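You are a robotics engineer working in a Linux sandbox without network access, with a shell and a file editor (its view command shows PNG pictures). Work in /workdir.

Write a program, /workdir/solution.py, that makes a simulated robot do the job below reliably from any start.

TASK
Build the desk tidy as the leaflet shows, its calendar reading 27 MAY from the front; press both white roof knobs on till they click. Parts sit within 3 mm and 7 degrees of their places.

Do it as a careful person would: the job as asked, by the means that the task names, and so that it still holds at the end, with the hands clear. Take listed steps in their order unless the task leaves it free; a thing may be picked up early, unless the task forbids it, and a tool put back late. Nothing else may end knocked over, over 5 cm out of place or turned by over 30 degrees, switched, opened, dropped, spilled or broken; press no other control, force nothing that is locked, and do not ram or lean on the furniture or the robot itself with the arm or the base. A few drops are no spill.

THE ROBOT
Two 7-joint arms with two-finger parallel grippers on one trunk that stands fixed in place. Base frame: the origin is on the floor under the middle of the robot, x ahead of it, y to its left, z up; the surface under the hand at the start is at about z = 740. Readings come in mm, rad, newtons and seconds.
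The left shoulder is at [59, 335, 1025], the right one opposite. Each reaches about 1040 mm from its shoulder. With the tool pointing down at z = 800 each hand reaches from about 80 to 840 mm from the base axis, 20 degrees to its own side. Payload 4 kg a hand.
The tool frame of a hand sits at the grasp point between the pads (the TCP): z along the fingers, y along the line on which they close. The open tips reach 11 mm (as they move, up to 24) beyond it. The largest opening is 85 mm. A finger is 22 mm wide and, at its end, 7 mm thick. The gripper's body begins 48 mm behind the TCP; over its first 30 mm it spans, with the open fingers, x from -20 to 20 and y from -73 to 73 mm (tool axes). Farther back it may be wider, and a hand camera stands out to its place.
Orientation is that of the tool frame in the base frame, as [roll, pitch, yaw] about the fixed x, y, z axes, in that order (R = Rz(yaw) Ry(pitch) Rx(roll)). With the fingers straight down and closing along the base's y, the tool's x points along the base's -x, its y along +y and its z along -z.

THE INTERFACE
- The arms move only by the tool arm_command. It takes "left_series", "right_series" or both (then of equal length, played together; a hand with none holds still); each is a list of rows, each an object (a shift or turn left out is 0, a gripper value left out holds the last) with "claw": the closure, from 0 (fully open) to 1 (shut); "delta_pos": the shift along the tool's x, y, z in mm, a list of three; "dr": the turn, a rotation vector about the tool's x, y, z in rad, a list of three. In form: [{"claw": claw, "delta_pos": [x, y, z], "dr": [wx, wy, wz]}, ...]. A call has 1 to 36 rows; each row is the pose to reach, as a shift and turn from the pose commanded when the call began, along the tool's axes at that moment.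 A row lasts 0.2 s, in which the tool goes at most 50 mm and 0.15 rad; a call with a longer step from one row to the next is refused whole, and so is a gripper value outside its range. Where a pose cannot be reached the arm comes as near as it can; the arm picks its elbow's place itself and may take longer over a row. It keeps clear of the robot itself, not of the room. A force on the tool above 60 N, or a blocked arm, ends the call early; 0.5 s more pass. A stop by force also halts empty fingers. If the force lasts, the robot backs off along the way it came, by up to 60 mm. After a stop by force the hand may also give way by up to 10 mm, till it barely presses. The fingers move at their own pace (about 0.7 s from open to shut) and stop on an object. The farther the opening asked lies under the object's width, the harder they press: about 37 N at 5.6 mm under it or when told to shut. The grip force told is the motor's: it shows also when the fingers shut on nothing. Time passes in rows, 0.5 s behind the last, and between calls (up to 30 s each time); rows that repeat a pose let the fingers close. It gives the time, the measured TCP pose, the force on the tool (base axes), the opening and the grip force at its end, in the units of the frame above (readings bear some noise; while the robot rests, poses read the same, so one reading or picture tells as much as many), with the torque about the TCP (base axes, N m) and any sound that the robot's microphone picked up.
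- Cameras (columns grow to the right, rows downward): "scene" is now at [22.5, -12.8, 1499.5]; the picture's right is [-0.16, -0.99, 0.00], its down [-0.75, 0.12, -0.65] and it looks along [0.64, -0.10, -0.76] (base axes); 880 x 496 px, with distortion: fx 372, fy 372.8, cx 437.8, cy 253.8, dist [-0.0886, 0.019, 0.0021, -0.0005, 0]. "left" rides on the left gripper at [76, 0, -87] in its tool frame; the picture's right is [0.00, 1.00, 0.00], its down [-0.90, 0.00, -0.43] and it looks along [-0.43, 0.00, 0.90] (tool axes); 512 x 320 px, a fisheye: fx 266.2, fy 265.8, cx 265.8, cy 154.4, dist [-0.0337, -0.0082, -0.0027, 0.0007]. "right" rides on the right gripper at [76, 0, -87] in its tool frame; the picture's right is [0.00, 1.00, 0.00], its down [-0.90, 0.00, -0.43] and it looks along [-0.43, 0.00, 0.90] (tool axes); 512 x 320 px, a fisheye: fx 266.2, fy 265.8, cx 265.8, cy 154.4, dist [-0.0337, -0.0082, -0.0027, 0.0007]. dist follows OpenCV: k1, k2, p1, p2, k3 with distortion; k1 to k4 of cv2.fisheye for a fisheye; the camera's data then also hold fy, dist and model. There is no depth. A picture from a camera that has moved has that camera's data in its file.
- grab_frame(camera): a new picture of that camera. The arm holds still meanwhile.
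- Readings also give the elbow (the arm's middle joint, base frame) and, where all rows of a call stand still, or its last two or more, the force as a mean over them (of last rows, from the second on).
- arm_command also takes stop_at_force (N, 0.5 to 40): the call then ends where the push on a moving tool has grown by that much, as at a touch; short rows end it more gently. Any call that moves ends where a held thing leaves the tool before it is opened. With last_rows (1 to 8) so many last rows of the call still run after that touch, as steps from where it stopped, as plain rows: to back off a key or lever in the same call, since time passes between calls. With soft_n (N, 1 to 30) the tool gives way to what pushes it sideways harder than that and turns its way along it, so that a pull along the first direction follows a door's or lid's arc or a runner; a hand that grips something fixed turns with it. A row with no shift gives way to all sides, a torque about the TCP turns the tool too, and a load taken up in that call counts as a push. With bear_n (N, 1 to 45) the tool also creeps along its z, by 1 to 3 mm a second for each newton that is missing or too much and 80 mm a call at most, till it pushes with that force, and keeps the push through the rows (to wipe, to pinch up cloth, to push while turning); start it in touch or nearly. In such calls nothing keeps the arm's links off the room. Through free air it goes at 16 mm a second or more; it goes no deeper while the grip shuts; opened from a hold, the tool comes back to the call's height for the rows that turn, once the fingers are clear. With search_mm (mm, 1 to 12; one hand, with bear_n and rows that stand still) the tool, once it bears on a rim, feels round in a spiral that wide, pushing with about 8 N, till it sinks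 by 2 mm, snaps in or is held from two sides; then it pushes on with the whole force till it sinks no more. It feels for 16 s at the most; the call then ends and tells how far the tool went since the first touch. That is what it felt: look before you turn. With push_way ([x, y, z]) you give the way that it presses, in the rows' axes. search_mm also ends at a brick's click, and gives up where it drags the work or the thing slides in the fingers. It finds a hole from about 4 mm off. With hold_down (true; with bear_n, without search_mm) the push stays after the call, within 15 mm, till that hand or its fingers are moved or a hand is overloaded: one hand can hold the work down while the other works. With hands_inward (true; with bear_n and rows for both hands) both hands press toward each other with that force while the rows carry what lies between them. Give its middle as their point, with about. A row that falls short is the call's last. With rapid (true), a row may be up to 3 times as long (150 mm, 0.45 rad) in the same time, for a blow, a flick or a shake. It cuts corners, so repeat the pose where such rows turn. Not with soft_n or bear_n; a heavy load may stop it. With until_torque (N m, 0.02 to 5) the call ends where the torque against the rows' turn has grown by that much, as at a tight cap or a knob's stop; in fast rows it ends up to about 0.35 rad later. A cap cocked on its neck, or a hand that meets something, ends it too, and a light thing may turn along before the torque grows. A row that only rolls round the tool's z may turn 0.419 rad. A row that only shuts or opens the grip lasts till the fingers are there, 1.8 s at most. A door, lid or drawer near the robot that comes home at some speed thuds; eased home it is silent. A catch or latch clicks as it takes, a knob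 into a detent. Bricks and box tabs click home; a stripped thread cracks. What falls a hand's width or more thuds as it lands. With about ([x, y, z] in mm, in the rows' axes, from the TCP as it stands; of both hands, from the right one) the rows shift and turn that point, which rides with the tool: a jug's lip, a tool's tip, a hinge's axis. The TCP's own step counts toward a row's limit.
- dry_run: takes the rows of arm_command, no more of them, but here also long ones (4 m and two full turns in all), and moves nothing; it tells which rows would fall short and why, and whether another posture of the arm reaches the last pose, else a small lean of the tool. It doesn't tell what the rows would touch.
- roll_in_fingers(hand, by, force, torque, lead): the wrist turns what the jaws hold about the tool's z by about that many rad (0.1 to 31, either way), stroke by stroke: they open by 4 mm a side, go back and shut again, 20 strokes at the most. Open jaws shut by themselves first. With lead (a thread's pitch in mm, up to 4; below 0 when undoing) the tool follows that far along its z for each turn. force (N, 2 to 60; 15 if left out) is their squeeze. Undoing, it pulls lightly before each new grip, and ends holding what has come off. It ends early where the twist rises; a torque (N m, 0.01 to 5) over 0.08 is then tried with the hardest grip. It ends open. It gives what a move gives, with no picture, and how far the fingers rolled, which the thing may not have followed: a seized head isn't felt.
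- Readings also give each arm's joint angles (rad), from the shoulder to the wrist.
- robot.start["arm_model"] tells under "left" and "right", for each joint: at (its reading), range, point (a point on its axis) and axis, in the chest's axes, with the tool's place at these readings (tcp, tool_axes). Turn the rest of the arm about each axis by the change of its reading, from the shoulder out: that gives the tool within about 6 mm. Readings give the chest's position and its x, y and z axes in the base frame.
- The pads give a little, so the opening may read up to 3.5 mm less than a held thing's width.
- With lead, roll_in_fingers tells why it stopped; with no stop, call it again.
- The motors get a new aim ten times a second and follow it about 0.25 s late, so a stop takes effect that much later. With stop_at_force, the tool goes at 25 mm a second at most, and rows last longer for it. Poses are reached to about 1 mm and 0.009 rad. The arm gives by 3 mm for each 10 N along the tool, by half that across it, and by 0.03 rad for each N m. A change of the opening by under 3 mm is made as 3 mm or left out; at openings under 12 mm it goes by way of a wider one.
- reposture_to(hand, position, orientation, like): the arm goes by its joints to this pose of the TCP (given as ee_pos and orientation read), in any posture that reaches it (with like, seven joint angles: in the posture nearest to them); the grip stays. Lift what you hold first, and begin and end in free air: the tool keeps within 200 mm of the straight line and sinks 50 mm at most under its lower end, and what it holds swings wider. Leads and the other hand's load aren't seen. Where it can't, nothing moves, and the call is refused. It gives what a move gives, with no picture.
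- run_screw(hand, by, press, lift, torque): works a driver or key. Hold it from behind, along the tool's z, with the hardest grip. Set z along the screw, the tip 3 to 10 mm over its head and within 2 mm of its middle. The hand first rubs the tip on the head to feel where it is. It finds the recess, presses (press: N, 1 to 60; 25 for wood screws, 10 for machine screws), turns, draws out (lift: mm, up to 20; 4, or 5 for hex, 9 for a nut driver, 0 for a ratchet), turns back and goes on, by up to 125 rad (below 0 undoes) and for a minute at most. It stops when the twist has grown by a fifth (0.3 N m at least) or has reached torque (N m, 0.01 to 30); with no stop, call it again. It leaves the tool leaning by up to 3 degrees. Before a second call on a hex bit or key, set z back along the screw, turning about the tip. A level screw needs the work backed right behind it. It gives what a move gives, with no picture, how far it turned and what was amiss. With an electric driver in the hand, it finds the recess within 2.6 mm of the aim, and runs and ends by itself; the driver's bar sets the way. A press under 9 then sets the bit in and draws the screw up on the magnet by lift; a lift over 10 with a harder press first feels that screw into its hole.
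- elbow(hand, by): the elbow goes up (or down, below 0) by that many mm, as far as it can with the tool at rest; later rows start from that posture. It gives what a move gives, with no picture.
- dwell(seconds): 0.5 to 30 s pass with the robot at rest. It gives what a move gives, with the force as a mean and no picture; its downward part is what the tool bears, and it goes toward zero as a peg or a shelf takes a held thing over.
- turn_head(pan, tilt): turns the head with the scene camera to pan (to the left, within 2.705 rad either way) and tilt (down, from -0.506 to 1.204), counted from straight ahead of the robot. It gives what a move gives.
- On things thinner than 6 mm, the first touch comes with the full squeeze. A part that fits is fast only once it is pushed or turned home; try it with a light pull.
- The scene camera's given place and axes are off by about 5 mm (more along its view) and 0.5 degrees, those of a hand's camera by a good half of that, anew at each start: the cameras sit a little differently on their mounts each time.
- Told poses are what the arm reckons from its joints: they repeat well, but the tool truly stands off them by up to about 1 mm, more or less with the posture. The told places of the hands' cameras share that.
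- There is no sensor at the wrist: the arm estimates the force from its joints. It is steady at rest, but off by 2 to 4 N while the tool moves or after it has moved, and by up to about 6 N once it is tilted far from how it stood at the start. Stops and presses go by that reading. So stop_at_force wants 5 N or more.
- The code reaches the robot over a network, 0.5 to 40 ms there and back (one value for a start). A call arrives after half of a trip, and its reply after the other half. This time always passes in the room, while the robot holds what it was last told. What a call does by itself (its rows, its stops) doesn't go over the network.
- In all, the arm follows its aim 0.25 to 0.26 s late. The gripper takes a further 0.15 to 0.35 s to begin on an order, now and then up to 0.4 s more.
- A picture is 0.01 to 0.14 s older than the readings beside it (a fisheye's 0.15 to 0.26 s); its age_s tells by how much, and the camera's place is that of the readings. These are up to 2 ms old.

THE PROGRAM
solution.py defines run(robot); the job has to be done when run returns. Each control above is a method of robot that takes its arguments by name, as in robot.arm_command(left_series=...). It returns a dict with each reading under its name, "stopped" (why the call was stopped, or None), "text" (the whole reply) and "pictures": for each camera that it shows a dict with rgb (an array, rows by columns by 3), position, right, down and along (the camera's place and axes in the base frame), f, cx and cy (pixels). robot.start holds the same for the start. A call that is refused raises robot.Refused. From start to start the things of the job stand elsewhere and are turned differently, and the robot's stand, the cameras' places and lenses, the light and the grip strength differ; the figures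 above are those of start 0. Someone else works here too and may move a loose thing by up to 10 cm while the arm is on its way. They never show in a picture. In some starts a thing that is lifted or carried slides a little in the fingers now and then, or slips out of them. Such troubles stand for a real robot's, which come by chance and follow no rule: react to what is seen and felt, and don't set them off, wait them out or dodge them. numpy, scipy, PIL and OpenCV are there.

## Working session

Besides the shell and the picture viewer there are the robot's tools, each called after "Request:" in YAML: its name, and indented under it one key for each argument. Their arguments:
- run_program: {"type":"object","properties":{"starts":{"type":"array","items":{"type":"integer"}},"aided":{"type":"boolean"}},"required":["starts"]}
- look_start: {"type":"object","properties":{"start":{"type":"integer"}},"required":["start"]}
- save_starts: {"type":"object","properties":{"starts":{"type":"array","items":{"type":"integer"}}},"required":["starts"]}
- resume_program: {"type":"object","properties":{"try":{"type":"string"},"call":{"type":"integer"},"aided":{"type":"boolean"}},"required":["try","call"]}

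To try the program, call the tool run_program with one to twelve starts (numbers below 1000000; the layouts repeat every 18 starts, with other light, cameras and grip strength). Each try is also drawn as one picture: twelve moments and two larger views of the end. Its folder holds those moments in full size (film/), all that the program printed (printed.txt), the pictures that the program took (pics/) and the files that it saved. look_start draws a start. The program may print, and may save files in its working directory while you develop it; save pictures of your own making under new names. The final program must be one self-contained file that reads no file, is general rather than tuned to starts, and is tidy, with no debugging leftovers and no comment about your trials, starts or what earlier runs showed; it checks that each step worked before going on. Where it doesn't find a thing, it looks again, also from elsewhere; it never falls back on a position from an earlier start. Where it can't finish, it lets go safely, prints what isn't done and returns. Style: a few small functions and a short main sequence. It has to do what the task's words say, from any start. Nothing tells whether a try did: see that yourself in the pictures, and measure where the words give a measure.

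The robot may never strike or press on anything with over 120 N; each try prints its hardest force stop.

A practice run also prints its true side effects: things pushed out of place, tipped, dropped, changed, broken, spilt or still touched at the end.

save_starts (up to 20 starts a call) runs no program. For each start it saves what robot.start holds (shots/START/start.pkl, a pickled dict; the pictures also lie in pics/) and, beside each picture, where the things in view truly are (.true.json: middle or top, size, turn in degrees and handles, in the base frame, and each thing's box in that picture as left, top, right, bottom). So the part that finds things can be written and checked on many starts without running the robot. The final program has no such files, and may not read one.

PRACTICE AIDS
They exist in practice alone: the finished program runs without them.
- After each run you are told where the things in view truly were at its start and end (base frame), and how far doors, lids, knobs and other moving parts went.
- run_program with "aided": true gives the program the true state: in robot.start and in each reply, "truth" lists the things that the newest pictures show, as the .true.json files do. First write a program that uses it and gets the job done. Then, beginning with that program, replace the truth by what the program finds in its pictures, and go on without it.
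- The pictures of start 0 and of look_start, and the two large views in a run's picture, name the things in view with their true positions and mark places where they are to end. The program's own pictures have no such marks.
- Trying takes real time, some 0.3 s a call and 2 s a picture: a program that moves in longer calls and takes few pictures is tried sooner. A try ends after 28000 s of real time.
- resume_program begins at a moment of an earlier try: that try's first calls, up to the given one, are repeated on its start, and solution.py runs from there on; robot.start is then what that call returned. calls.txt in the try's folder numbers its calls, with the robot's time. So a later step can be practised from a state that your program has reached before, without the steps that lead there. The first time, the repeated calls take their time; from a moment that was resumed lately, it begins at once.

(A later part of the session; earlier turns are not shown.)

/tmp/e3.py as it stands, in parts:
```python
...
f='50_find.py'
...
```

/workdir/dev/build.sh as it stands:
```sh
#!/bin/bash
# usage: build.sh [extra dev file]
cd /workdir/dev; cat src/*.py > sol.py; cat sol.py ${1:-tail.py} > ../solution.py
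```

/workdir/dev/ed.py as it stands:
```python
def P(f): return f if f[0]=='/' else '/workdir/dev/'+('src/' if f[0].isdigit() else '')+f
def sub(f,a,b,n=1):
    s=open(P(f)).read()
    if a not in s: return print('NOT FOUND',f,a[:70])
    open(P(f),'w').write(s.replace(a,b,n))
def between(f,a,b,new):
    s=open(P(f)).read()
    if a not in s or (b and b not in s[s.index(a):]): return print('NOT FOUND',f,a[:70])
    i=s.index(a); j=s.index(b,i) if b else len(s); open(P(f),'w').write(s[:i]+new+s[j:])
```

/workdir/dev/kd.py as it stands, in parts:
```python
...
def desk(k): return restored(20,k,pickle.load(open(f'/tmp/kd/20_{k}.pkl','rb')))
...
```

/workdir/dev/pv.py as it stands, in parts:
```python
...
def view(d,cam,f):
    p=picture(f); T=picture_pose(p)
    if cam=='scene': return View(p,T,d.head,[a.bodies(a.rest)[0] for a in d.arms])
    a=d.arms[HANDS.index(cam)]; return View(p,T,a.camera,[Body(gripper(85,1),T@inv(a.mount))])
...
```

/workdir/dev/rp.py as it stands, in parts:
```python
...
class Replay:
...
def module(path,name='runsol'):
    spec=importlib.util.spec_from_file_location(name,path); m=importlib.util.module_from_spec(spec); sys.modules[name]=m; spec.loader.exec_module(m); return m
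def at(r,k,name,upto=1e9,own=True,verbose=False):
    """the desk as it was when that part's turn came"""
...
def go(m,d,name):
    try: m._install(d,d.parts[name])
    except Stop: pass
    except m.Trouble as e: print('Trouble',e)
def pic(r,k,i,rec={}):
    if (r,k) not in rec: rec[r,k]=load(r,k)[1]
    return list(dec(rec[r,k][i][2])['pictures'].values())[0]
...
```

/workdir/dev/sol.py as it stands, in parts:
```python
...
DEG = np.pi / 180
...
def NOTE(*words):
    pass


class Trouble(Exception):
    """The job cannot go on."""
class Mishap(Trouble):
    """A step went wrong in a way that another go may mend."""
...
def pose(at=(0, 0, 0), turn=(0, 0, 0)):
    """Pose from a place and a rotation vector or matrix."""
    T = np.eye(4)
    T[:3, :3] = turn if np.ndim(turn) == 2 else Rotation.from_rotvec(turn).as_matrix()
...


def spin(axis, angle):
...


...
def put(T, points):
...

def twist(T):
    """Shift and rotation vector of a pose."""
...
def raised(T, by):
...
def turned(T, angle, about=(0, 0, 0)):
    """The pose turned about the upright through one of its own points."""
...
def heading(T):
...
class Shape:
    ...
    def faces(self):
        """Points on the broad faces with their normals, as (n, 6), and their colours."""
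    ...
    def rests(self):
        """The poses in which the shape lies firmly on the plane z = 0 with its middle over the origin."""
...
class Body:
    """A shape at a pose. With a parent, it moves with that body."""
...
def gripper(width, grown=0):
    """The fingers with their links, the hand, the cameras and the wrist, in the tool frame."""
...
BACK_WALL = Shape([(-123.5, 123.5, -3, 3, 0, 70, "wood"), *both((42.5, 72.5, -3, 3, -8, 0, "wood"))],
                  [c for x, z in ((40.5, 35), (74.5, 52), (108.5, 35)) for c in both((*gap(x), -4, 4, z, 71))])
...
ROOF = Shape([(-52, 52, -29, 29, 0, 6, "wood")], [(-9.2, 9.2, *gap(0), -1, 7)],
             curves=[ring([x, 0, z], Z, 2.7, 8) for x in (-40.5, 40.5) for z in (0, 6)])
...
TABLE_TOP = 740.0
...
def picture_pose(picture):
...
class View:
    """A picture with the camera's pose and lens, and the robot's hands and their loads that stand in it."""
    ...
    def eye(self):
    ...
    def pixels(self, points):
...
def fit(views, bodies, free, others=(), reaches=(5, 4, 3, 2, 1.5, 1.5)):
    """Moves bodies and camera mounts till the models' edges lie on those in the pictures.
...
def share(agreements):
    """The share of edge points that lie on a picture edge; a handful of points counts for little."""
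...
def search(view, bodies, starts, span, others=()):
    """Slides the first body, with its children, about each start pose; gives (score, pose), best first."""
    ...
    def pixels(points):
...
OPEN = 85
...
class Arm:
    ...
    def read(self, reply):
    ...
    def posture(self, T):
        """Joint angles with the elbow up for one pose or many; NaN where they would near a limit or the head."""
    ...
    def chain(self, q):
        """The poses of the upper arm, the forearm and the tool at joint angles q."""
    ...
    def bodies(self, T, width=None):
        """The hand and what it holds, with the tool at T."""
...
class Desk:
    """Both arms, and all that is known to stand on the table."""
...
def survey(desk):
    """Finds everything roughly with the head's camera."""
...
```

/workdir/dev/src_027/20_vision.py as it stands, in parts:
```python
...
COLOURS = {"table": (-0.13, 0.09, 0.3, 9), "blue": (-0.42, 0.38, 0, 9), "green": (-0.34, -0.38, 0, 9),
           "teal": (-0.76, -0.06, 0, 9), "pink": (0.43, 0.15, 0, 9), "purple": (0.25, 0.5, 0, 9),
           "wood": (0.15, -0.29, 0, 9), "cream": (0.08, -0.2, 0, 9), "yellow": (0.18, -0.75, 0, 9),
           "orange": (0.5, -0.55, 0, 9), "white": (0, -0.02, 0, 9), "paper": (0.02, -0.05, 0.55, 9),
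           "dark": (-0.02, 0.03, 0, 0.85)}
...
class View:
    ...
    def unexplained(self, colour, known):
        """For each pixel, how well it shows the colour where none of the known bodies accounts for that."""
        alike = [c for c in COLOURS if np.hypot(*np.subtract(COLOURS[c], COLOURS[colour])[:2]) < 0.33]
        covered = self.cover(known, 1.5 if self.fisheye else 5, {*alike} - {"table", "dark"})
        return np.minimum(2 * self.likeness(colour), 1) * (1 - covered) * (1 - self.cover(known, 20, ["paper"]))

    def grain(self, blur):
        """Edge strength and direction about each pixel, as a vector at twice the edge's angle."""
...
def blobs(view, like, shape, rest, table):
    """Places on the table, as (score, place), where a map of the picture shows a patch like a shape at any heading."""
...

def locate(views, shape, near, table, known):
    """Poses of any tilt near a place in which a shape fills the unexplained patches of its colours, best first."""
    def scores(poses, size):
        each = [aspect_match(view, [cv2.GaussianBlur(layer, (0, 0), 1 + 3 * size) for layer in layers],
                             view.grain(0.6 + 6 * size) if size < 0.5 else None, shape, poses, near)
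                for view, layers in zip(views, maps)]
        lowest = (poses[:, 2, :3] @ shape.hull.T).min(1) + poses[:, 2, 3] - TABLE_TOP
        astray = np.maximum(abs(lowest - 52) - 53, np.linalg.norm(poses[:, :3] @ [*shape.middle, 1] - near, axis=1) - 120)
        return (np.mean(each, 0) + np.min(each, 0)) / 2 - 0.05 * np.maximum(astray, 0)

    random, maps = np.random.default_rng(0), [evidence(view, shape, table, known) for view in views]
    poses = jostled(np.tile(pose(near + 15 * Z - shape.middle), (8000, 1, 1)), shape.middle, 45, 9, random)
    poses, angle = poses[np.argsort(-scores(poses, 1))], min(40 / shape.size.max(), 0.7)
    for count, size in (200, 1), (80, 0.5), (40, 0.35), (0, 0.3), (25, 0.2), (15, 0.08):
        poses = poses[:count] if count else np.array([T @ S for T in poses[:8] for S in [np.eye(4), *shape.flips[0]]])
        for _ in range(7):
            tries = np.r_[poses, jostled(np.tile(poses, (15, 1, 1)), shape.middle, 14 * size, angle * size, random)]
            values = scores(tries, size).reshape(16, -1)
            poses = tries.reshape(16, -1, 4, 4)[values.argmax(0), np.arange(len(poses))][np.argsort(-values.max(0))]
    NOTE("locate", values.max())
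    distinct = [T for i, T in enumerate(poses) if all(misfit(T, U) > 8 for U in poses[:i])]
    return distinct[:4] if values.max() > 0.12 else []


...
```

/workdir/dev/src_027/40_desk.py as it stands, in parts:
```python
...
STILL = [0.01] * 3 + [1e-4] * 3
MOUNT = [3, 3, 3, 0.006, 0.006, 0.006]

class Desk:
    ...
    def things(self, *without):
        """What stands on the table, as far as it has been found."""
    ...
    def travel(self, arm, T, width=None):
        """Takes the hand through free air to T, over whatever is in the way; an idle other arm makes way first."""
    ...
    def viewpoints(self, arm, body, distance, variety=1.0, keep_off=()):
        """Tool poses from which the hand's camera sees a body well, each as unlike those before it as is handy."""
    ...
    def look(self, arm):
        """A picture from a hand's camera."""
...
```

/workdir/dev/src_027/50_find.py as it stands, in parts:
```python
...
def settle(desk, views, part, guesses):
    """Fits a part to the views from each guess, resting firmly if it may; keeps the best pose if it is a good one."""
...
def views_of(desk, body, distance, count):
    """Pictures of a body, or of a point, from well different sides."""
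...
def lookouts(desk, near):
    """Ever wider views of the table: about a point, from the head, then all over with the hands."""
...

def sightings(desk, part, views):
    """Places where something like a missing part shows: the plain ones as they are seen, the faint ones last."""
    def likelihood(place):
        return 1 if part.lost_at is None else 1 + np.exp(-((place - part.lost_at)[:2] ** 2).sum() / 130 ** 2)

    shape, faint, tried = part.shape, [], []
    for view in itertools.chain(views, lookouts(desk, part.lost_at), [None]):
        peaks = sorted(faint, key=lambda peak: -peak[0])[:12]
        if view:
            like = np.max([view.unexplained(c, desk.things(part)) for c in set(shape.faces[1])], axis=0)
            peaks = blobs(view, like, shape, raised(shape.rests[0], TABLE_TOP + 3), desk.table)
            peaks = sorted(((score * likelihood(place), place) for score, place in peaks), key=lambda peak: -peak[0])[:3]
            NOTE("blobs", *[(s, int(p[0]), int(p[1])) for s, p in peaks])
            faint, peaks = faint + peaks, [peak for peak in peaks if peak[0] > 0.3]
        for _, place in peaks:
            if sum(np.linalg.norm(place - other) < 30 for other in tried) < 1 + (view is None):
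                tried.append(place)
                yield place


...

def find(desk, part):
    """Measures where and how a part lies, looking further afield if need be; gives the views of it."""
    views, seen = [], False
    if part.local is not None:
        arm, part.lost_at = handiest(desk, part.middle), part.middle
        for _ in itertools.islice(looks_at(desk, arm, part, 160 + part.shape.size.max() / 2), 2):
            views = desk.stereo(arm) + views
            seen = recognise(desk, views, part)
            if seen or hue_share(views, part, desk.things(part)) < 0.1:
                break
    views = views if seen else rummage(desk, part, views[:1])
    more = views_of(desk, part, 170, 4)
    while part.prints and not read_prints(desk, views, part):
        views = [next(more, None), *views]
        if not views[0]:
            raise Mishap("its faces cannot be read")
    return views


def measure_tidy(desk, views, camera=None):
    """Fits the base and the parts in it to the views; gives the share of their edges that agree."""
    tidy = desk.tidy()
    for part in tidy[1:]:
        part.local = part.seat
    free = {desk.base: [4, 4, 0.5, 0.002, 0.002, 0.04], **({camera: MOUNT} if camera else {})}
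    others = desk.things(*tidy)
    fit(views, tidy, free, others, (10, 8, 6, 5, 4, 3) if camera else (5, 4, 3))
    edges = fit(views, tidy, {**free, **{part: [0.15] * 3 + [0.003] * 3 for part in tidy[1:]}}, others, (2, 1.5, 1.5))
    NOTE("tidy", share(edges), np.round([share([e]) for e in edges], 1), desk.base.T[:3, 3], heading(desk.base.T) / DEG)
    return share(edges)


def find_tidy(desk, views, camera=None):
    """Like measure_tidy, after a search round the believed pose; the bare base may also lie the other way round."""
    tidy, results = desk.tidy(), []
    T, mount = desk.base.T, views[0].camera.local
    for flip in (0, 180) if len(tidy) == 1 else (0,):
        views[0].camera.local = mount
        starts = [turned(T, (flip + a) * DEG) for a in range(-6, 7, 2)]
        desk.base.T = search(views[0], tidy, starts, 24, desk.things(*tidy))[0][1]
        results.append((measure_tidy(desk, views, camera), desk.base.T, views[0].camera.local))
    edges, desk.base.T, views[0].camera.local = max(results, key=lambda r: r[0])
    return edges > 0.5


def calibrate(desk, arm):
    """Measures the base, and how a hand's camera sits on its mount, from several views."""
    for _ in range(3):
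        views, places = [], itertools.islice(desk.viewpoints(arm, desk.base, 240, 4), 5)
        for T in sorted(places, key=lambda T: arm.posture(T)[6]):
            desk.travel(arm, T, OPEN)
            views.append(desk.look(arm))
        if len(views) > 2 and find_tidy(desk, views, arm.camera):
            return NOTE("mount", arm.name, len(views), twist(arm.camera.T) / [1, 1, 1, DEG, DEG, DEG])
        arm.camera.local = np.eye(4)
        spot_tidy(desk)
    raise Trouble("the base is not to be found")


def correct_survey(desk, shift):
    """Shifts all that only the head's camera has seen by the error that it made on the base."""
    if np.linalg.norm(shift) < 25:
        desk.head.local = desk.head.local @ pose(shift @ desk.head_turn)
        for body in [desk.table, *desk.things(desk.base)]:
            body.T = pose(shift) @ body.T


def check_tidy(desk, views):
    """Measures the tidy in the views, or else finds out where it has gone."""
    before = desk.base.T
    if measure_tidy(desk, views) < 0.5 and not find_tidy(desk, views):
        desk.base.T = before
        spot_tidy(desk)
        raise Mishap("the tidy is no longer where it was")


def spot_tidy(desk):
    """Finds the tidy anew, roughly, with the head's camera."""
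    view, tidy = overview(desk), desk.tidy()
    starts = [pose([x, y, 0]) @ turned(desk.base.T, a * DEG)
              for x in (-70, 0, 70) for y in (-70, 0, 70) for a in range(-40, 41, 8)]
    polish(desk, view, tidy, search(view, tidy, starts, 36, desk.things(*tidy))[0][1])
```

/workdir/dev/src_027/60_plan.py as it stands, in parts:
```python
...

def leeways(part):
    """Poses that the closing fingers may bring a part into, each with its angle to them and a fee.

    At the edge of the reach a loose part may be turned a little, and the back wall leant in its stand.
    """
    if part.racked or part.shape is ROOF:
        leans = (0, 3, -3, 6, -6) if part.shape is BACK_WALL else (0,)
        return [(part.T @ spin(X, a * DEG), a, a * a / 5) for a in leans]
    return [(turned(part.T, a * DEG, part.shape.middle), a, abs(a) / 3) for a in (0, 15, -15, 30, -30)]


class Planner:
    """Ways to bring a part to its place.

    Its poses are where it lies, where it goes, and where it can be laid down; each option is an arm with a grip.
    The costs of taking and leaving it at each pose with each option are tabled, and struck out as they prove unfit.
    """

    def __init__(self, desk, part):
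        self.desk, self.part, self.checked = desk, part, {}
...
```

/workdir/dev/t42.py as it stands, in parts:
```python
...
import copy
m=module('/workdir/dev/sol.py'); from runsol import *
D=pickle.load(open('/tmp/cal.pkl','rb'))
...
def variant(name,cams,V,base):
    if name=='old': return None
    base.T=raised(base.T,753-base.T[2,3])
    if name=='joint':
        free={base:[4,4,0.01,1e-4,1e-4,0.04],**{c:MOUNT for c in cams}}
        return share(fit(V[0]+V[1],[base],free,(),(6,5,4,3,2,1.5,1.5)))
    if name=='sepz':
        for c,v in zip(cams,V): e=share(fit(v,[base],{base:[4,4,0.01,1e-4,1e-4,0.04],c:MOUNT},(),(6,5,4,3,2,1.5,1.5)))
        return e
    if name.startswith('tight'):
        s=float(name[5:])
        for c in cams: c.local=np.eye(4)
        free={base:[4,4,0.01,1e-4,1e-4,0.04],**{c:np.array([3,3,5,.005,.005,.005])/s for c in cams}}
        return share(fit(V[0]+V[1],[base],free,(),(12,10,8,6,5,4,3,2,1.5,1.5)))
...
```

```bash
cd /workdir/dev && cat >> t42.py <<'E'
E
python3 - <<'E'
import sys; sys.path.insert(0,'/workdir/dev')
from ed import *
sub('/workdir/dev/t42.py',"    if name.startswith('tight'):","""    if name.startswith('seq'):
        s=float(name[3:])
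        for c,v in zip(cams,V):
            c.local=np.eye(4)
            free={base:[4,4,0.01,1e-4,1e-4,0.04],c:[3,3,5,s,s,s]}
            base.T=search(v[0],[base],[turned(base.T,a*DEG) for a in range(-6,7,2)],24)[0][1]
            fit(v,[base],free,(),(10,8,6,5,4,3)); e=share(fit(v,[base],free,(),(2,1.5,1.5)))
        return e
    if name.startswith('tight'):""")
E
(python3 t42.py seq0.006 seq0.002 & python3 t42.py seq0.001 seq0.0005 & wait)
```

```text
seq0.001 mean [ 0.19 -0.88 -0.   -0.01] sd [0.93 6.58 0.02 0.38] max [ 5.17 43.47  0.05  0.79] share [0.54 0.89] 
   mount mean [ 0.63  0.98 -0.59 -0.03  0.04 -0.02] sd [2.02 1.89 3.78 0.17 0.15 0.08] max [ 6.2   6.82 11.27  0.43  0.37  0.23]
seq0.0005 mean [ 0.14 -0.43 -0.   -0.02] sd [0.7  3.7  0.02 0.38] max [ 3.15 24.29  0.04  0.77] share [0.62 0.89] 
   mount mean [ 0.73  1.03 -0.6  -0.02  0.02 -0.  ] sd [2.04 2.   3.77 0.09 0.07 0.03] max [ 5.76  7.27 11.27  0.25  0.2   0.08]
seq0.006 mean [ 0.16 -0.56  0.    0.05] sd [0.8  4.54 0.02 0.48] max [ 4.04 29.88  0.04  0.92] share [0.55 0.89] 
   mount mean [ 0.49  0.91 -0.57 -0.04  0.07 -0.1 ] sd [2.17 1.94 3.77 0.23 0.27 0.28] max [ 6.41  6.13 11.3   0.55  1.15  0.7 ]
seq0.002 mean [ 0.19 -0.83  0.    0.02] sd [0.91 6.25 0.02 0.4 ] max [ 5.02 41.22  0.04  0.83] share [0.54 0.89] 
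   mount mean [ 0.51  0.96 -0.59 -0.03  0.07 -0.06] sd [2.05 1.84 3.77 0.21 0.2  0.16] max [ 6.39  6.36 11.29  0.48  0.46  0.42]
```

```bash
cd /workdir/dev && python3 - <<'E'
from ed import *
sub('40_desk.py','MOUNT = [3, 3, 3, 0.006, 0.006, 0.006]','LEVEL = [4, 4, 0.01, 1e-4, 1e-4, 0.04]\nMOUNT = [3, 3, 5, 0.0015, 0.0015, 0.0015]')
between('50_find.py','def measure_tidy','def correct_survey','''def measure_tidy(desk, views, camera=None):
    """Fits the base with its parts, or with a camera's mount, to the views; gives the share of edges that agree."""
    tidy = desk.tidy()
    for part in tidy[1:]:
        part.local = part.seat
    free = {desk.base: LEVEL, camera: MOUNT} if camera else {desk.base: [4, 4, 0.5, 0.002, 0.002, 0.04]}
    others = desk.things(*tidy)
    fit(views, tidy, free, others, (10, 8, 6, 5, 4, 3) if camera else (5, 4, 3))
    edges = fit(views, tidy, {**free, **{part: [0.15] * 3 + [0.003] * 3 for part in tidy[1:]}}, others, (2, 1.5, 1.5))
    NOTE("tidy", share(edges), np.round([share([e]) for e in edges], 1), desk.base.T[:3, 3], heading(desk.base.T) / DEG)
    return share(edges)


def search_tidy(desk, view, T):
    """The pose near T at which the tidy best suits a view."""
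    tidy = desk.tidy()
    return search(view, tidy, [turned(T, a * DEG) for a in range(-6, 7, 2)], 24, desk.things(*tidy))[0][1]


def follow_tidy(desk, views):
    """Measures the tidy, which may have been nudged; tells whether it shows in the views."""
    before = desk.base.T
    results = [(measure_tidy(desk, views), desk.base.T)]
    if results[0][0] > 0.72:
        return True
    for desk.base.T in search_tidy(desk, views[0], before), *(before @ pose(6 * way) for way in (X, -X, Y, -Y)):
        results.append((measure_tidy(desk, views) - 0.03, desk.base.T))
    edges, T = max(results, key=lambda r: r[0])
    desk.base.T = T if edges > 0.5 else before
    return edges > 0.5 and measure_tidy(desk, views) > 0.5


def calibrate(desk, arm):
    """Measures the base, which may lie either way round, and how a hand's camera sits on its mount."""
    for _ in range(3):
        views, results = [], [(0, None, None)]
        for T in sorted(itertools.islice(desk.viewpoints(arm, desk.base, 240, 4), 5), key=lambda T: arm.posture(T)[6]):
            desk.travel(arm, T, OPEN)
            views.append(desk.look(arm))
        for T in (desk.base.T, turned(desk.base.T, np.pi)) if len(views) > 2 else ():
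            desk.base.T = search_tidy(desk, views[0], T)
            results.append((measure_tidy(desk, views, arm.camera), desk.base.T, arm.camera.local))
            arm.camera.local = np.eye(4)
        edges, T, mount = max(results, key=lambda r: r[0])
        if edges > 0.65:
            desk.base.T, arm.camera.local = T, mount
            return NOTE("mount", arm.name, len(views), twist(arm.camera.T) / [1, 1, 1, DEG, DEG, DEG])
        spot_tidy(desk)
    raise Trouble("the base is not to be found")


''')
between('50_find.py','def check_tidy','def spot_tidy','''def check_tidy(desk, views):
    """Measures the tidy in the views, or else finds out where it has gone."""
    if not follow_tidy(desk, views):
        spot_tidy(desk)
        raise Mishap("the tidy is no longer where it was")


''')
E
./build.sh; cat > t43.py <<'E'
from rp import *
import time
m,R,d=at(27,322,'shelf',655,own=False)
go(m,d,'shelf')
E
grep -h -B2 " mount " /workdir/runs/0[12]*_start*/log.txt | grep -v "^--" | awk '/tidy/{a=b;b=$3} /mount/{print (a>b?a:b)}' | sort -n | head -8 | xargs; sed -n 1,12p /workdir/runs/027_start320/log.txt | cut -c1-100
```

```text
[0.7] [0.83] [0.86 [0.86] [0.87] [0.88] [0.88] [0.89]
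19@65 tidy 0.59 [0.6] [455.33   2.87 751.68] 92.45
19@65 tidy 0.72 [0.7] [455.32   2.89 751.65] -87.49
19@65 mount left 5 [ 1.28 -2.24 -0.58  0.02 -0.46  0.26]
35@102 tidy 0.10 [0.1] [456.32  30.59 751.83] -83.94
35@102 tidy 0.11 [0.1] [431.05  11.53 751.82] 93.86
53@142 tidy 0.76 [0.8] [386.53  17.37 752.52] 96.12
53@142 tidy 0.93 [0.9] [386.54  17.38 752.42] -83.86
53@142 mount right 5 [ 2.14  3.93  6.35 -0.22  0.14 -0.15]
53@142 DROPS {np.str_('left knob'): 0.5143343498307009, np.str_('right knob'): -1}
53@142 ===== back wall
60@159 settle back wall 0.83 0.83 0.98 [690.07  96.72 782.94] [0.01 0.01 1.  ]
60@159 plan back wall left slack 0.00 w 6 final True tilts [1. 0.]
```

```bash
cd /workdir/dev && python3 - <<'E'
from ed import *
sub('50_find.py','''    for desk.base.T in search_tidy(desk, views[0], before), *(before @ pose(6 * way) for way in (X, -X, Y, -Y)):
''','''    for T in search_tidy(desk, views[0], before), *(before @ pose(6 * way) for way in (X, -X, Y, -Y)):
        desk.base.T = T
''')
sub('50_find.py','if edges > 0.65:','if edges > 0.6:')
E
./build.sh; cat > t43.py <<'E'
from rp import *
import time
m,R,d=at(27,322,'shelf',655,own=False,verbose=True)
t=time.time(); go(m,d,'shelf'); print(time.time()-t)
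E
python3 t43.py | tail -10 | cut -c1-150
```

```text
643 settle shelf 0.77 0.61 0.89 [ 483.76 -148.53  759.36] [-0.  0.  1.]
646 grip 5.90 6.10
655 tidy 0.51 [0.7 0.6 0.4 0.2 0.2 0.  0.6 0.  0.6 0.3 0.8] [473.83  23.43 756.69] -88.72
655 tidy 0.75 [0.8 0.8 0.6 0.8 0.7 0.9 0.7 0.  0.8 0.9 0.8] [473.6   29.96 756.29] -88.71
655 tidy 0.36 [0.6 0.6 0.2 0.1 0.2 0.2 0.5 0.  0.2 0.1 0.7] [474.02  18.25 756.69] -88.65
655 tidy 0.75 [0.8 0.8 0.6 0.8 0.7 0.9 0.7 0.  0.8 0.9 0.8] [473.61  29.96 756.3 ] -88.71
655 tidy 0.32 [0.1 0.4 0.3 0.2 0.2 0.  0.3 0.1 0.6 0.3 0.4] [479.85  23.1  756.28] -89.01
655 tidy 0.31 [0.  0.3 0.2 0.2 0.2 0.2 0.5 0.  0.5 0.3 0.3] [468.1   22.76 755.89] -88.71
655 tidy 0.75 [0.8 0.8 0.6 0.8 0.7 0.9 0.7 0.  0.8 0.9 0.8] [473.58  29.97 756.26] -88.71
10.330472230911255
```

```bash
cd /workdir/dev && python3 - <<'E'
from ed import *
# A: racked parts are stood upright by the closing fingers
between('60_plan.py','def leeways','class Planner','''def leeways(part):
    """Poses that the closing fingers may bring a part into, each with its angle to them and a fee.

    A part that leans in its slot is stood upright, or it would jam there. At the edge of the reach
    a loose part may be turned a little, and the back wall leant in its stand.
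    """
    if part.racked:
        foot = Z * (part.shape.lo[2] + 4)
        leans = (0, 3, -3, 6, -6) if part.shape is BACK_WALL else (0,)
        upright = pose(put(part.T, foot), Z * heading(part.T))
        return [(upright @ spin(X, a * DEG) @ pose(-foot), a, a * a / 5) for a in leans]
    angles = (0,) if part.shape is ROOF else (0, 15, -15, 30, -30)
    return [(turned(part.T, a * DEG, part.shape.middle), a, abs(a) / 3) for a in angles]


''')
# D: plywood edges pass for orange
sub('20_vision.py','''        alike = [c for c in COLOURS if np.hypot(*np.subtract(COLOURS[c], COLOURS[colour])[:2]) < 0.33]
''','''        """For each pixel, how well it shows the colour where none of the known bodies accounts for that.

        The plywood edges of any of them pass for orange.
        """
        alike = [c for c in COLOURS if colour == "orange" or np.hypot(*np.subtract(COLOURS[c], COLOURS[colour])[:2]) < 0.33]
''')
sub('20_vision.py','''        """For each pixel, how well it shows the colour where none of the known bodies accounts for that."""
''','')
sub('20_vision.py','def locate(views, shape, near, table, known):','def locate(views, shape, near, table, known, seed):')
sub('20_vision.py','np.random.default_rng(0), [evidence','np.random.default_rng(seed), [evidence')
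# C: every view feeds one list of sightings
between('50_find.py','def sightings','def find(desk','''def sightings(desk, part, view):
    """The places where a view shows something like a missing part, as (score, place)."""
    def likelihood(place):
        return 1 if part.lost_at is None else 1 + np.exp(-((place - part.lost_at)[:2] ** 2).sum() / 130 ** 2)

    like = np.max([view.unexplained(c, desk.things(part)) for c in set(part.shape.faces[1])], axis=0)
    peaks = blobs(view, like, part.shape, raised(part.shape.rests[0], TABLE_TOP + 3), desk.table)
    NOTE("blobs", *[(s * likelihood(p), int(p[0]), int(p[1])) for s, p in peaks[:3]])
    return [(score * likelihood(place), place) for score, place in peaks]


def rummage(desk, part, views):
    """Looks for a part that is not where it was, and measures it however it lies; gives the views of it.

    After each wide view the most promising place is looked at closely: a plain one at once, faint ones last.
    """
    def promise(peak):
        return peak[0] / 2 ** sum(np.linalg.norm(peak[1] - place) < 30 for place in visited)

    part.parent, part.local, peaks, visited = None, None, [], []
    for wide in itertools.chain(views, lookouts(desk, part.lost_at), [None] * 10):
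        peaks += sightings(desk, part, wide) if wide else []
        if max(map(promise, peaks), default=0) <= (0.3 if wide else 0):
            continue
        place, views = max(peaks, key=promise)[1], []
        visited.append(place)
        NOTE("visit", place)
        for view in views_of(desk, place + 15 * Z, 170 + min(part.shape.size.max(), 140) / 1.5, 4):
            views.append(view)
            peaks += sightings(desk, part, view)
            guesses = locate(views, part.shape, place, desk.table, desk.things(part), len(visited))
            if not guesses:
                break
            if len(views) > 2 and settle(desk, views, part, guesses):
                return views
    raise Trouble(f"the {part.name} is not to be found")


''')
E
./build.sh; ./lg.sh 27 311 "flower" | head -60
```

```text
923@1503 ===== flower
930@1514 settle flower 0.80 0.75 0.75 [624.79 118.38 767.52] [-0. -0.02 1. ]
930@1514 plan flower left slack 0.00 w 6 final True tilts [1. 0.]
933@1521 settle flower 0.84 0.81 0.75 [623.5 118.22 766.04] [0. 0.01 1. ]
936@1525 grip 6 6.00
940@1530 INJECT flower [543.67 37.58 893.94]
941@1531 SOUND ['thud']
943@1533 MISHAP it slipped out of the fingers
947@1538 blobs (0.63,503,123) (0.62,449,-71) (0.48,509,-83)
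950@1541 locate 2.70
953@1548 locate 1.06
956@1559 locate 0.79
956@1559 settle flower 0.32 0.23 0.23 [513.46 55.87 795.65] [0.45 0.82 0.36]
959@1573 locate 0.86
959@1573 settle flower 0.21 0.17 0.12 [502.74 89.45 817.41] [ 0.66 -0.64 0.38]
964@1588 locate 1.57
967@1600 locate 1.37
971@1615 locate 1.27
971@1615 settle flower 0.24 0.19 0.20 [453.62 -88.78 826.42] [-0.77 0.53 -0.35]
974@1624 locate 1.26
974@1624 settle flower 0.24 0.14 0.23 [464.98 -78.62 824.7 ] [-0.76 -0.6 -0.26]
979@1635 locate 1.94
984@1642 locate 1.57
987@1652 locate 1.53
987@1652 settle flower 0.29 0.24 0.27 [522.39 -69.9 815.04] [ 0.41 0.77 -0.5 ]
990@1659 locate 1.53
990@1659 settle flower 0.39 0.28 0.22 [519.09 -64.82 808.68] [ 0.48 -0.83 0.26]
994@1674 blobs (0.78,476,48) (0.77,485,-2) (0.74,524,30)
997@1678 locate 2.90
1001@1690 locate 2.02
1004@1706 locate 1.88
1004@1706 settle flower 0.26 0.22 0.25 [506.66 55.24 792.64] [-0.05 -0.94 -0.34]
1007@1720 locate 1.89
1007@1720 settle flower 0.25 0.21 0.23 [506.67 57.16 794.08] [-0.08 -0.98 0.18]
1010@1728 locate 2.76
1013@1736 locate 2.07
1016@1749 locate 1.84
1016@1749 settle flower 0.24 0.12 0.28 [502.95 59.26 806.4 ] [ 0.36 -0.91 -0.19]
1021@1763 locate 1.83
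1021@1763 settle flower 0.22 0.12 0.27 [503.1 58.31 803.05] [ 0.32 -0.91 -0.26]
1024@1771 blobs (1.17,530,69) (0.79,533,-89) (0.11,452,51)
1027@1777 locate 3.08
1030@1784 locate 1.62
1033@1797 locate 1.65
1033@1797 settle flower 0.22 0.10 0.27 [514.52 48.67 807.77] [0.24 0.97 0.05]
1036@1809 locate 1.60
1036@1809 settle flower 0.18 0.14 0.24 [504.16 58.03 814.74] [ 0.74 -0.67 -0.09]
1040@1819 blobs
1043@1823 blobs
1046@1827 blobs
1049@1832 blobs (0.56,443,-14) (0.18,485,-44) (0.09,503,-119)
1052@1838 locate 2.05
1057@1846 locate 1.89
1062@1854 locate 1.84
1062@1854 settle flower 0.48 0.29 0.45 [509.42 -72.97 802.22] [ 0.83 -0.56 0.04]
1065@1861 locate 1.84
1065@1861 settle flower 0.30 0.22 0.24 [503.76 -84.15 807.3 ] [ 0.61 0.64 -0.47]
1068@1869 blobs (0.06,509,-119) (0.06,518,-11)
1071@1872 blobs (0.09,920,-200)
1074@1876 blobs (0.65,506,-14) (0.59,455,-65) (0.57,515,-41)
```

```bash
cd /workdir/dev && cat > t44.py <<'E'
from rp import *
r,k,name,a,b=int(sys.argv[1]),int(sys.argv[2]),sys.argv[3],int(sys.argv[4]),int(sys.argv[5])
m,R,d=at(r,k,name,1e9,own=False)
part=d.parts[name]; part.lost_at=np.array(eval(sys.argv[6])); part.local=None
def view(i):
    rep=[c[2] for c in R.rec[:i] if not isinstance(c[2],str) and 'left_ee_pos' in c[2]][-1]
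    for x in d.arms: x.read(rep)
    cam=R.rec[i][1]['camera']; p=pic(r,k,i); hands=[m.Body(m.gripper(round(x.width),1),x.T) for x in d.arms]
    if cam=='scene': return m.View(p,m.picture_pose(p),d.head,hands)
    x=d.arms[cam=='right']; return m.View(p,x.T@x.mount,x.camera,hands)
if __name__=='__main__':
  for i in range(a,min(b,len(R.rec))):
    if R.rec[i][0]=='grab_frame':
        pk=sorted(m.sightings(d,part,view(i)),key=lambda p:-p[0])[:3]
        print(i,R.rec[i][1]['camera'][0],*['%.2f(%d,%d)'%(s,*p[:2]) for s,p in pk],end=' | ')
E
python3 t44.py 27 311 flower 943 1200 "[543.,37,893]"; echo; echo; grep -n "=====" /workdir/runs/027_start309/log.txt | tail -1; python3 t44.py 27 309 "white bar" 690 910 "[250.,-300,740]"
```

```text
946 l 0.10(542,51) 0.10(545,51) 0.10(545,54) | 949 l 0.45(542,36) 0.45(545,36) 0.45(542,33) | 952 l 0.18(536,-2) | 955 l 0.08(542,9) 0.08(545,9) 0.08(539,9) | 958 l 0.26(539,21) | 963 r | 966 r | 970 r | 973 r | 978 r 0.14(533,90) | 983 r 0.28(542,36) 0.28(542,39) 0.28(539,36) | 986 r 0.14(533,90) | 989 r 0.18(533,93) | 993 l 0.34(542,39) 0.34(539,36) 0.34(539,39) | 996 l 0.12(542,42) | 1000 l 0.10(542,30) 0.10(539,30) 0.10(536,30) | 1003 l 0.23(542,33) | 1006 l 0.06(554,33) | 1009 l 0.43(542,42) 0.43(539,42) 0.43(536,39) | 1012 l 0.46(536,27) | 1015 l 0.14(542,45) 0.14(539,45) 0.14(536,45) | 1020 l 0.50(542,42) 0.50(539,42) 0.50(536,42) | 1023 s | 1026 l 0.46(542,36) 0.46(542,33) 0.46(539,36) | 1029 l 0.11(539,21) | 1032 l 0.16(542,36) 0.16(545,36) 0.16(542,39) | 1035 l 0.30(536,21) | 1039 r | 1042 r | 1045 r | 1048 r | 1051 r | 1056 r | 1061 r 0.08(560,63) | 1064 r 0.09(575,78) | 1067 r | 1070 r 0.09(920,-200) | 1073 r 0.30(551,60) | 1076 r 0.39(539,51) | 1079 r 0.48(533,36) | 1082 r 0.40(539,48) 0.40(533,45) 0.40(536,48) | 1085 r 0.32(536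,48) | 1088 r 0.24(539,48) 0.24(536,51) | 1092 r 0.44(557,27) | 1095 r | 1100 r 0.63(551,54) | 1105 r | 1109 r | 1113 l 0.10(551,18) | 1116 l | 1119 l | 1122 l | 1125 l | 1129 l 0.33(545,36) 0.33(542,39) 0.33(545,39) | 1132 l | 1135 l 0.55(551,42) 0.55(557,39) 0.55(560,36) | 1140 l | 1145 l 0.50(548,39) 0.50(548,42) 0.50(551,36) | 1150 l 0.40(548,33) 0.40(548,30) 0.40(551,33) | 1153 l | 1156 l | 1159 l | 1162 l 0.40(542,30) 0.40(539,27) 0.40(533,30) | 1165 l 0.47(542,42) 0.47(545,42) 0.47(542,45) | 1168 l 0.12(545,21) | 1171 l 0.35(542,36) 0.35(545,36) 0.35(542,39) | 1175 r 0.38(533,48) | 1178 r 0.05(539,72) | 1181 r 0.23(542,51) 0.23(539,51) | 1184 r | 1187 r 0.19(533,39) 0.19(557,30) | 1191 r 0.26(566,45) 0.26(569,42) | 1195 r 0.17(560,30) | 1198 r 0.09(554,30) | 

196:698@1158 ===== white bar
694 l 0.71(692,1) 0.40(527,253) 0.26(497,283) | 697 l 0.25(236,196) 0.23(671,202) 0.22(263,169) | 702 l 0.08(488,403) 0.07(392,436) 0.05(404,385) | 705 l 0.14(578,517) 0.14(503,337) 0.13(434,457) | 708 l 0.43(281,367) 0.32(596,487) 0.15(500,397) | 711 l 0.27(260,400) 0.24(236,406) 0.17(437,490) | 714 l 0.14(494,280) 0.12(512,247) 0.12(476,337) | 717 l 0.62(491,415) 0.42(629,310) 0.40(530,277) | 720 l 0.53(506,469) 0.39(518,355) 0.22(416,475) | 723 l 0.61(764,-271) 0.59(734,-256) 0.58(710,139) | 726 l 0.60(458,388) 0.29(563,481) 0.18(272,202) | 729 l 0.63(701,64) 0.53(500,388) 0.34(539,439) | 732 l 0.55(494,343) 0.28(494,268) 0.27(521,277) | 735 l 0.41(599,-289) 0.40(518,442) 0.40(488,442) | 738 l 0.65(542,424) 0.58(527,340) 0.55(506,325) | 741 s 0.26(332,-175) 0.23(326,-214) 0.23(326,-211) | 744 r 0.40(290,-247) 0.35(275,-49) 0.32(263,328) | 747 r 0.87(326,-178) 0.16(266,-106) 0.11(311,-76) | 750 r 0.44(317,-208) 0.41(332,-181) 0.17(269,-163) | 753 r 0.33(260,-67) 0.22(332,-175)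 0.21(332,-130) | 756 r 0.45(323,-202) 0.24(551,-265) 0.15(281,-16) | 760 l 0.26(443,466) 0.26(461,496) 0.14(302,457) | 763 l 0.22(437,-16) 0.22(437,22) 0.10(236,313) | 766 l 0.34(446,505) 0.10(305,196) 0.08(236,265) | 770 r 0.50(752,-352) 0.33(650,-529) 0.31(680,-529) | 773 r 0.37(761,-343) 0.24(755,-301) 0.20(686,-529) | 776 r 0.71(722,-166) 0.23(779,-334) 0.14(629,-361) | 779 r 0.26(776,-334) 0.20(722,-184) 0.17(662,-334) | 782 r 0.34(752,-358) 0.24(758,-529) 0.23(803,-529) | 785 r 0.13(644,-373) 0.07(548,-352) 0.06(743,-514) | 788 r 0.08(677,-376) 0.06(782,-514) 0.06(743,-520) | 791 r 0.41(755,-364) 0.09(758,-508) 0.04(674,-499) | 794 r 0.42(776,-343) 0.26(437,-532) 0.19(533,-349) | 797 r 0.65(575,-277) 0.40(698,-229) 0.36(293,-202) | 800 r 0.65(320,-175) 0.57(647,-244) 0.45(278,-148) | 803 r 0.58(860,-28) 0.48(695,10) 0.41(698,40) | 806 r 0.69(674,-223) 0.45(758,-346) 0.35(686,-28) | 809 r 0.62(350,13) 0.60(278,-151) 0.54(305,61) | 812 r 0.61(719,-7) 0.53(725,-256) 0.53(290,100) | 815 r 0.55(575,-172) 0.49(671,-328) 0.40(650,-235) | 818 r 0.33(536,-355) 0.29(773,-343) 0.27(677,-331) | 821 r 0.64(938,-55) 0.61(725,7) 0.60(962,-31) | 824 r 0.59(422,223) 0.59(452,391) 0.57(356,70) | 828 l 0.43(284,394) 0.10(542,502) 0.06(383,301) | 831 l 0.04(404,607) 0.04(377,613) 0.03(311,547) | 834 l 0.29(503,424) 0.15(260,208) 0.14(236,217) | 837 l 0.37(518,394) 0.21(458,430) 0.15(509,508) | 840 l 0.06(413,370) 0.04(425,523) 0.04(389,532) | 843 l 0.06(443,511) 0.06(419,493) 0.06(347,622) | 846 l 0.57(518,472) 0.32(449,427) 0.20(497,385) | 849 l 0.46(620,-88) 0.45(704,49) 0.42(542,-442) | 852 l 0.44(458,403) 0.38(530,349) 0.35(557,427) | 856 r 0.59(593,-253) 0.46(776,-319) 0.41(725,-163) | 859 r 0.61(278,-175) 0.58(668,-220) 0.34(776,-337) | 862 r 0.60(872,-28) 0.60(848,-43) 0.49(695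,10) | 865 r 0.49(671,-196) 0.45(758,-346) 0.44(695,-25) | 868 r 0.62(746,-322) 0.42(671,-190) 0.39(575,-223) | 871 r 0.41(770,-313) 0.37(773,-349) 0.24(731,-232) | 874 r 0.67(722,-166) 0.66(965,-28) 0.64(890,-25) | 877 r 0.53(734,-325) 0.34(749,-115) 0.17(710,-226) | 880 r 0.43(719,-148) 0.34(692,-253) 0.30(755,-118) | 883 r 0.68(602,-193) 0.40(650,-277) 0.25(725,-196) | 886 r 0.63(932,-55) 0.57(725,1) 0.57(842,-49) | 889 r 0.69(761,-322) 0.32(677,-331) 0.31(632,-256) | 892 r 0.61(524,313) 0.58(524,364) 0.55(332,274) | 895 r 0.66(275,-124) 0.24(536,-67) 0.22(413,-4) | 898 r 0.70(326,-175) 0.29(398,-517) 0.20(281,-100) | 901 r 0.51(329,-175) 0.43(323,-211) 0.12(461,4) | 904 r 0.81(326,-175) 0.33(263,-166) 0.33(263,-163) | 907 r 0.40(329,-172) 0.31(551,-229) 0.10(767,-259) | 
```

```bash
cd /workdir/dev && cat > t45.py <<'E'
import sys; sys.argv=['',27,309,'white bar',0,0,'[250.,-300,740]']
from t44 import *
ims=[]
for i in (776,800,806,824,747):
    v=view(i); like=v.unexplained('white',d.things(part))
    a=np.clip(v.rgb,0,255).astype(np.uint8).copy(); b=np.dstack([like*255]*3).astype(np.uint8)
    for s,p in sorted(m.sightings(d,part,v),key=lambda p:-p[0])[:3]:
        for im in (a,b): cv2.circle(im,tuple(v.pixels(p[None])[0].astype(int)),16,(255,0,0),1)
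    ims.append(np.hstack([a,b]))
v=view(741); a=np.clip(v.rgb,0,255).astype(np.uint8); c=v.pixels(np.array([[328.,-173,746]]))[0].astype(int)
b=np.dstack([v.unexplained('white',d.things(part))*255]*3).astype(np.uint8)
ims.append(np.hstack([cv2.resize(x[c[1]-100:c[1]+60,c[0]-128:c[0]+128],(512,320)) for x in (a,b)]))
cv2.imwrite('/tmp/a.png',np.hstack([np.vstack(ims[:3]),np.vstack(ims[3:])])[...,::-1])
E
rm -f /tmp/a.png; python3 t45.py
```

```text
(no output)
```

View /tmp/a.png

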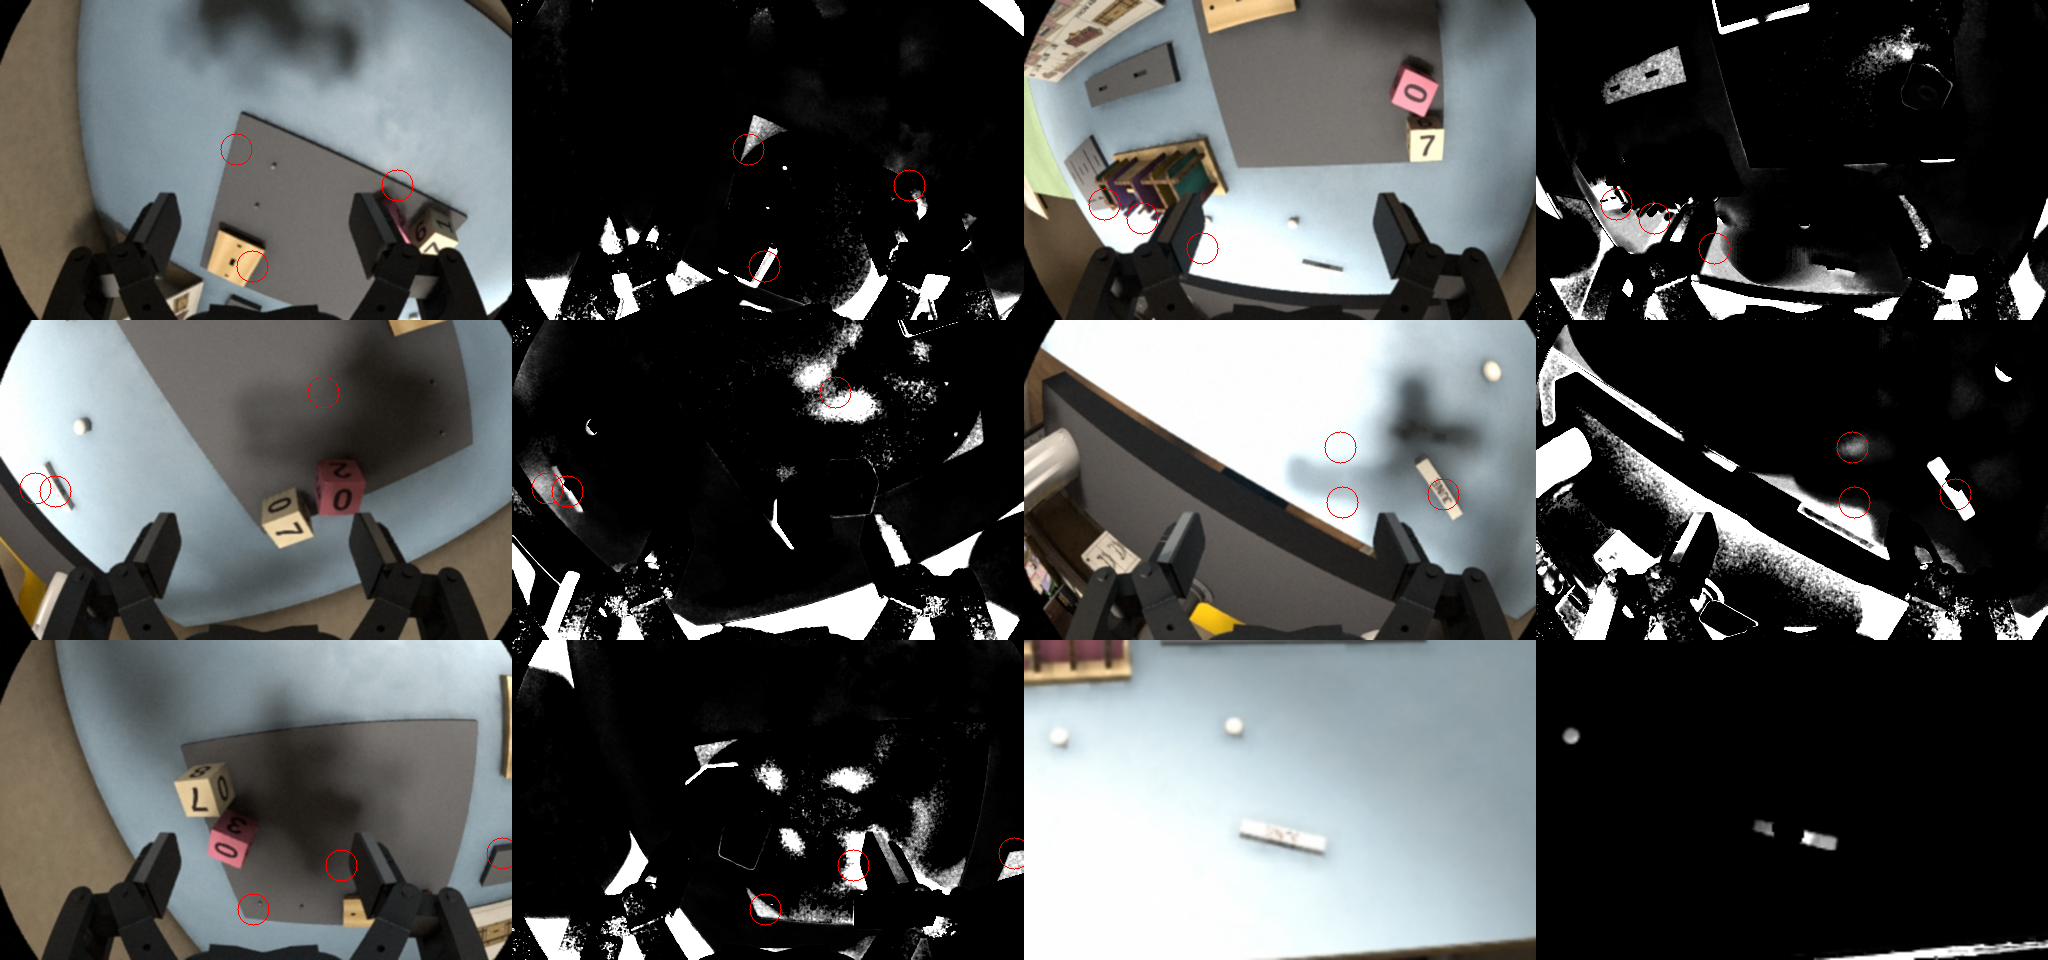

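```bash
cd /workdir/dev && cat > t46.py <<'E'
from rp import *
m=module('/workdir/dev/sol.py'); from runsol import *
k=int(sys.argv[1]); R=Replay(27,k,1e9); d=Desk(R)
_spot=m.spot
def spot(desk,view,bodies,*a,**kw):
    f=_spot(desk,view,bodies,*a,**kw)
    if getattr(bodies[0],'name','') in('white bar','left knob','right knob'): print(bodies[0].name,[(round(s,2),T[:2,3].astype(int).tolist()) for s,T in f])
    return f
m.spot=spot
survey(d); print(d.table.T[:3,3],np.degrees(heading(d.table.T)))
for n in('white bar','left knob','right knob'): print(n,d.parts[n].middle)
E
./build.sh /dev/null; python3 t46.py 309; grep -i "table\|white\|month" /workdir/runs/027_start309/*.txt | head -5 | cut -c1-300
```

```text
white bar [(np.float64(0.34), [356, 617]), (np.float64(0.18), [362, 632]), (np.float64(0.15), [365, 617]), (np.float64(0.14), [368, 617])]
left knob [(np.float64(0.23), [452, -151]), (np.float64(0.07), [344, -174]), (np.float64(0.07), [448, 10]), (np.float64(0.04), [788, -112])]
right knob [(np.float64(0.07), [344, -174]), (np.float64(0.07), [448, 10]), (np.float64(0.05), [544, -352]), (np.float64(0.04), [788, -112])]
[644.4   43.17 740.  ] 0.4663029820722606
white bar [362.24 623.08 746.  ]
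left knob [ 452.98 -153.62  747.3 ]
right knob [ 345.47 -175.72  747.3 ]
/workdir/runs/027_start309/log.txt:698@1158 ===== white bar
/workdir/runs/027_start309/log.txt:706@1168 settle white bar 0.35 0.26 0.02 [318.26 657.31 745.99] [0. 0. 1.]
/workdir/runs/027_start309/log.txt:736@1233 settle white bar 0.22 0.12 0.20 [499.24 292.53 801.1 ] [-0.88 -0.07  0.47]
/workdir/runs/027_start309/log.txt:739@1249 settle white bar 0.25 0.04 0.25 [494.47 290.88 793.45] [-0.79  0.08 -0.61]
/workdir/runs/027_start309/log.txt:754@1284 settle white bar 0.34 0.00 0.43 [ 219.19 -104.91  811.16] [ 0.01 -0.98 -0.2 ]
```

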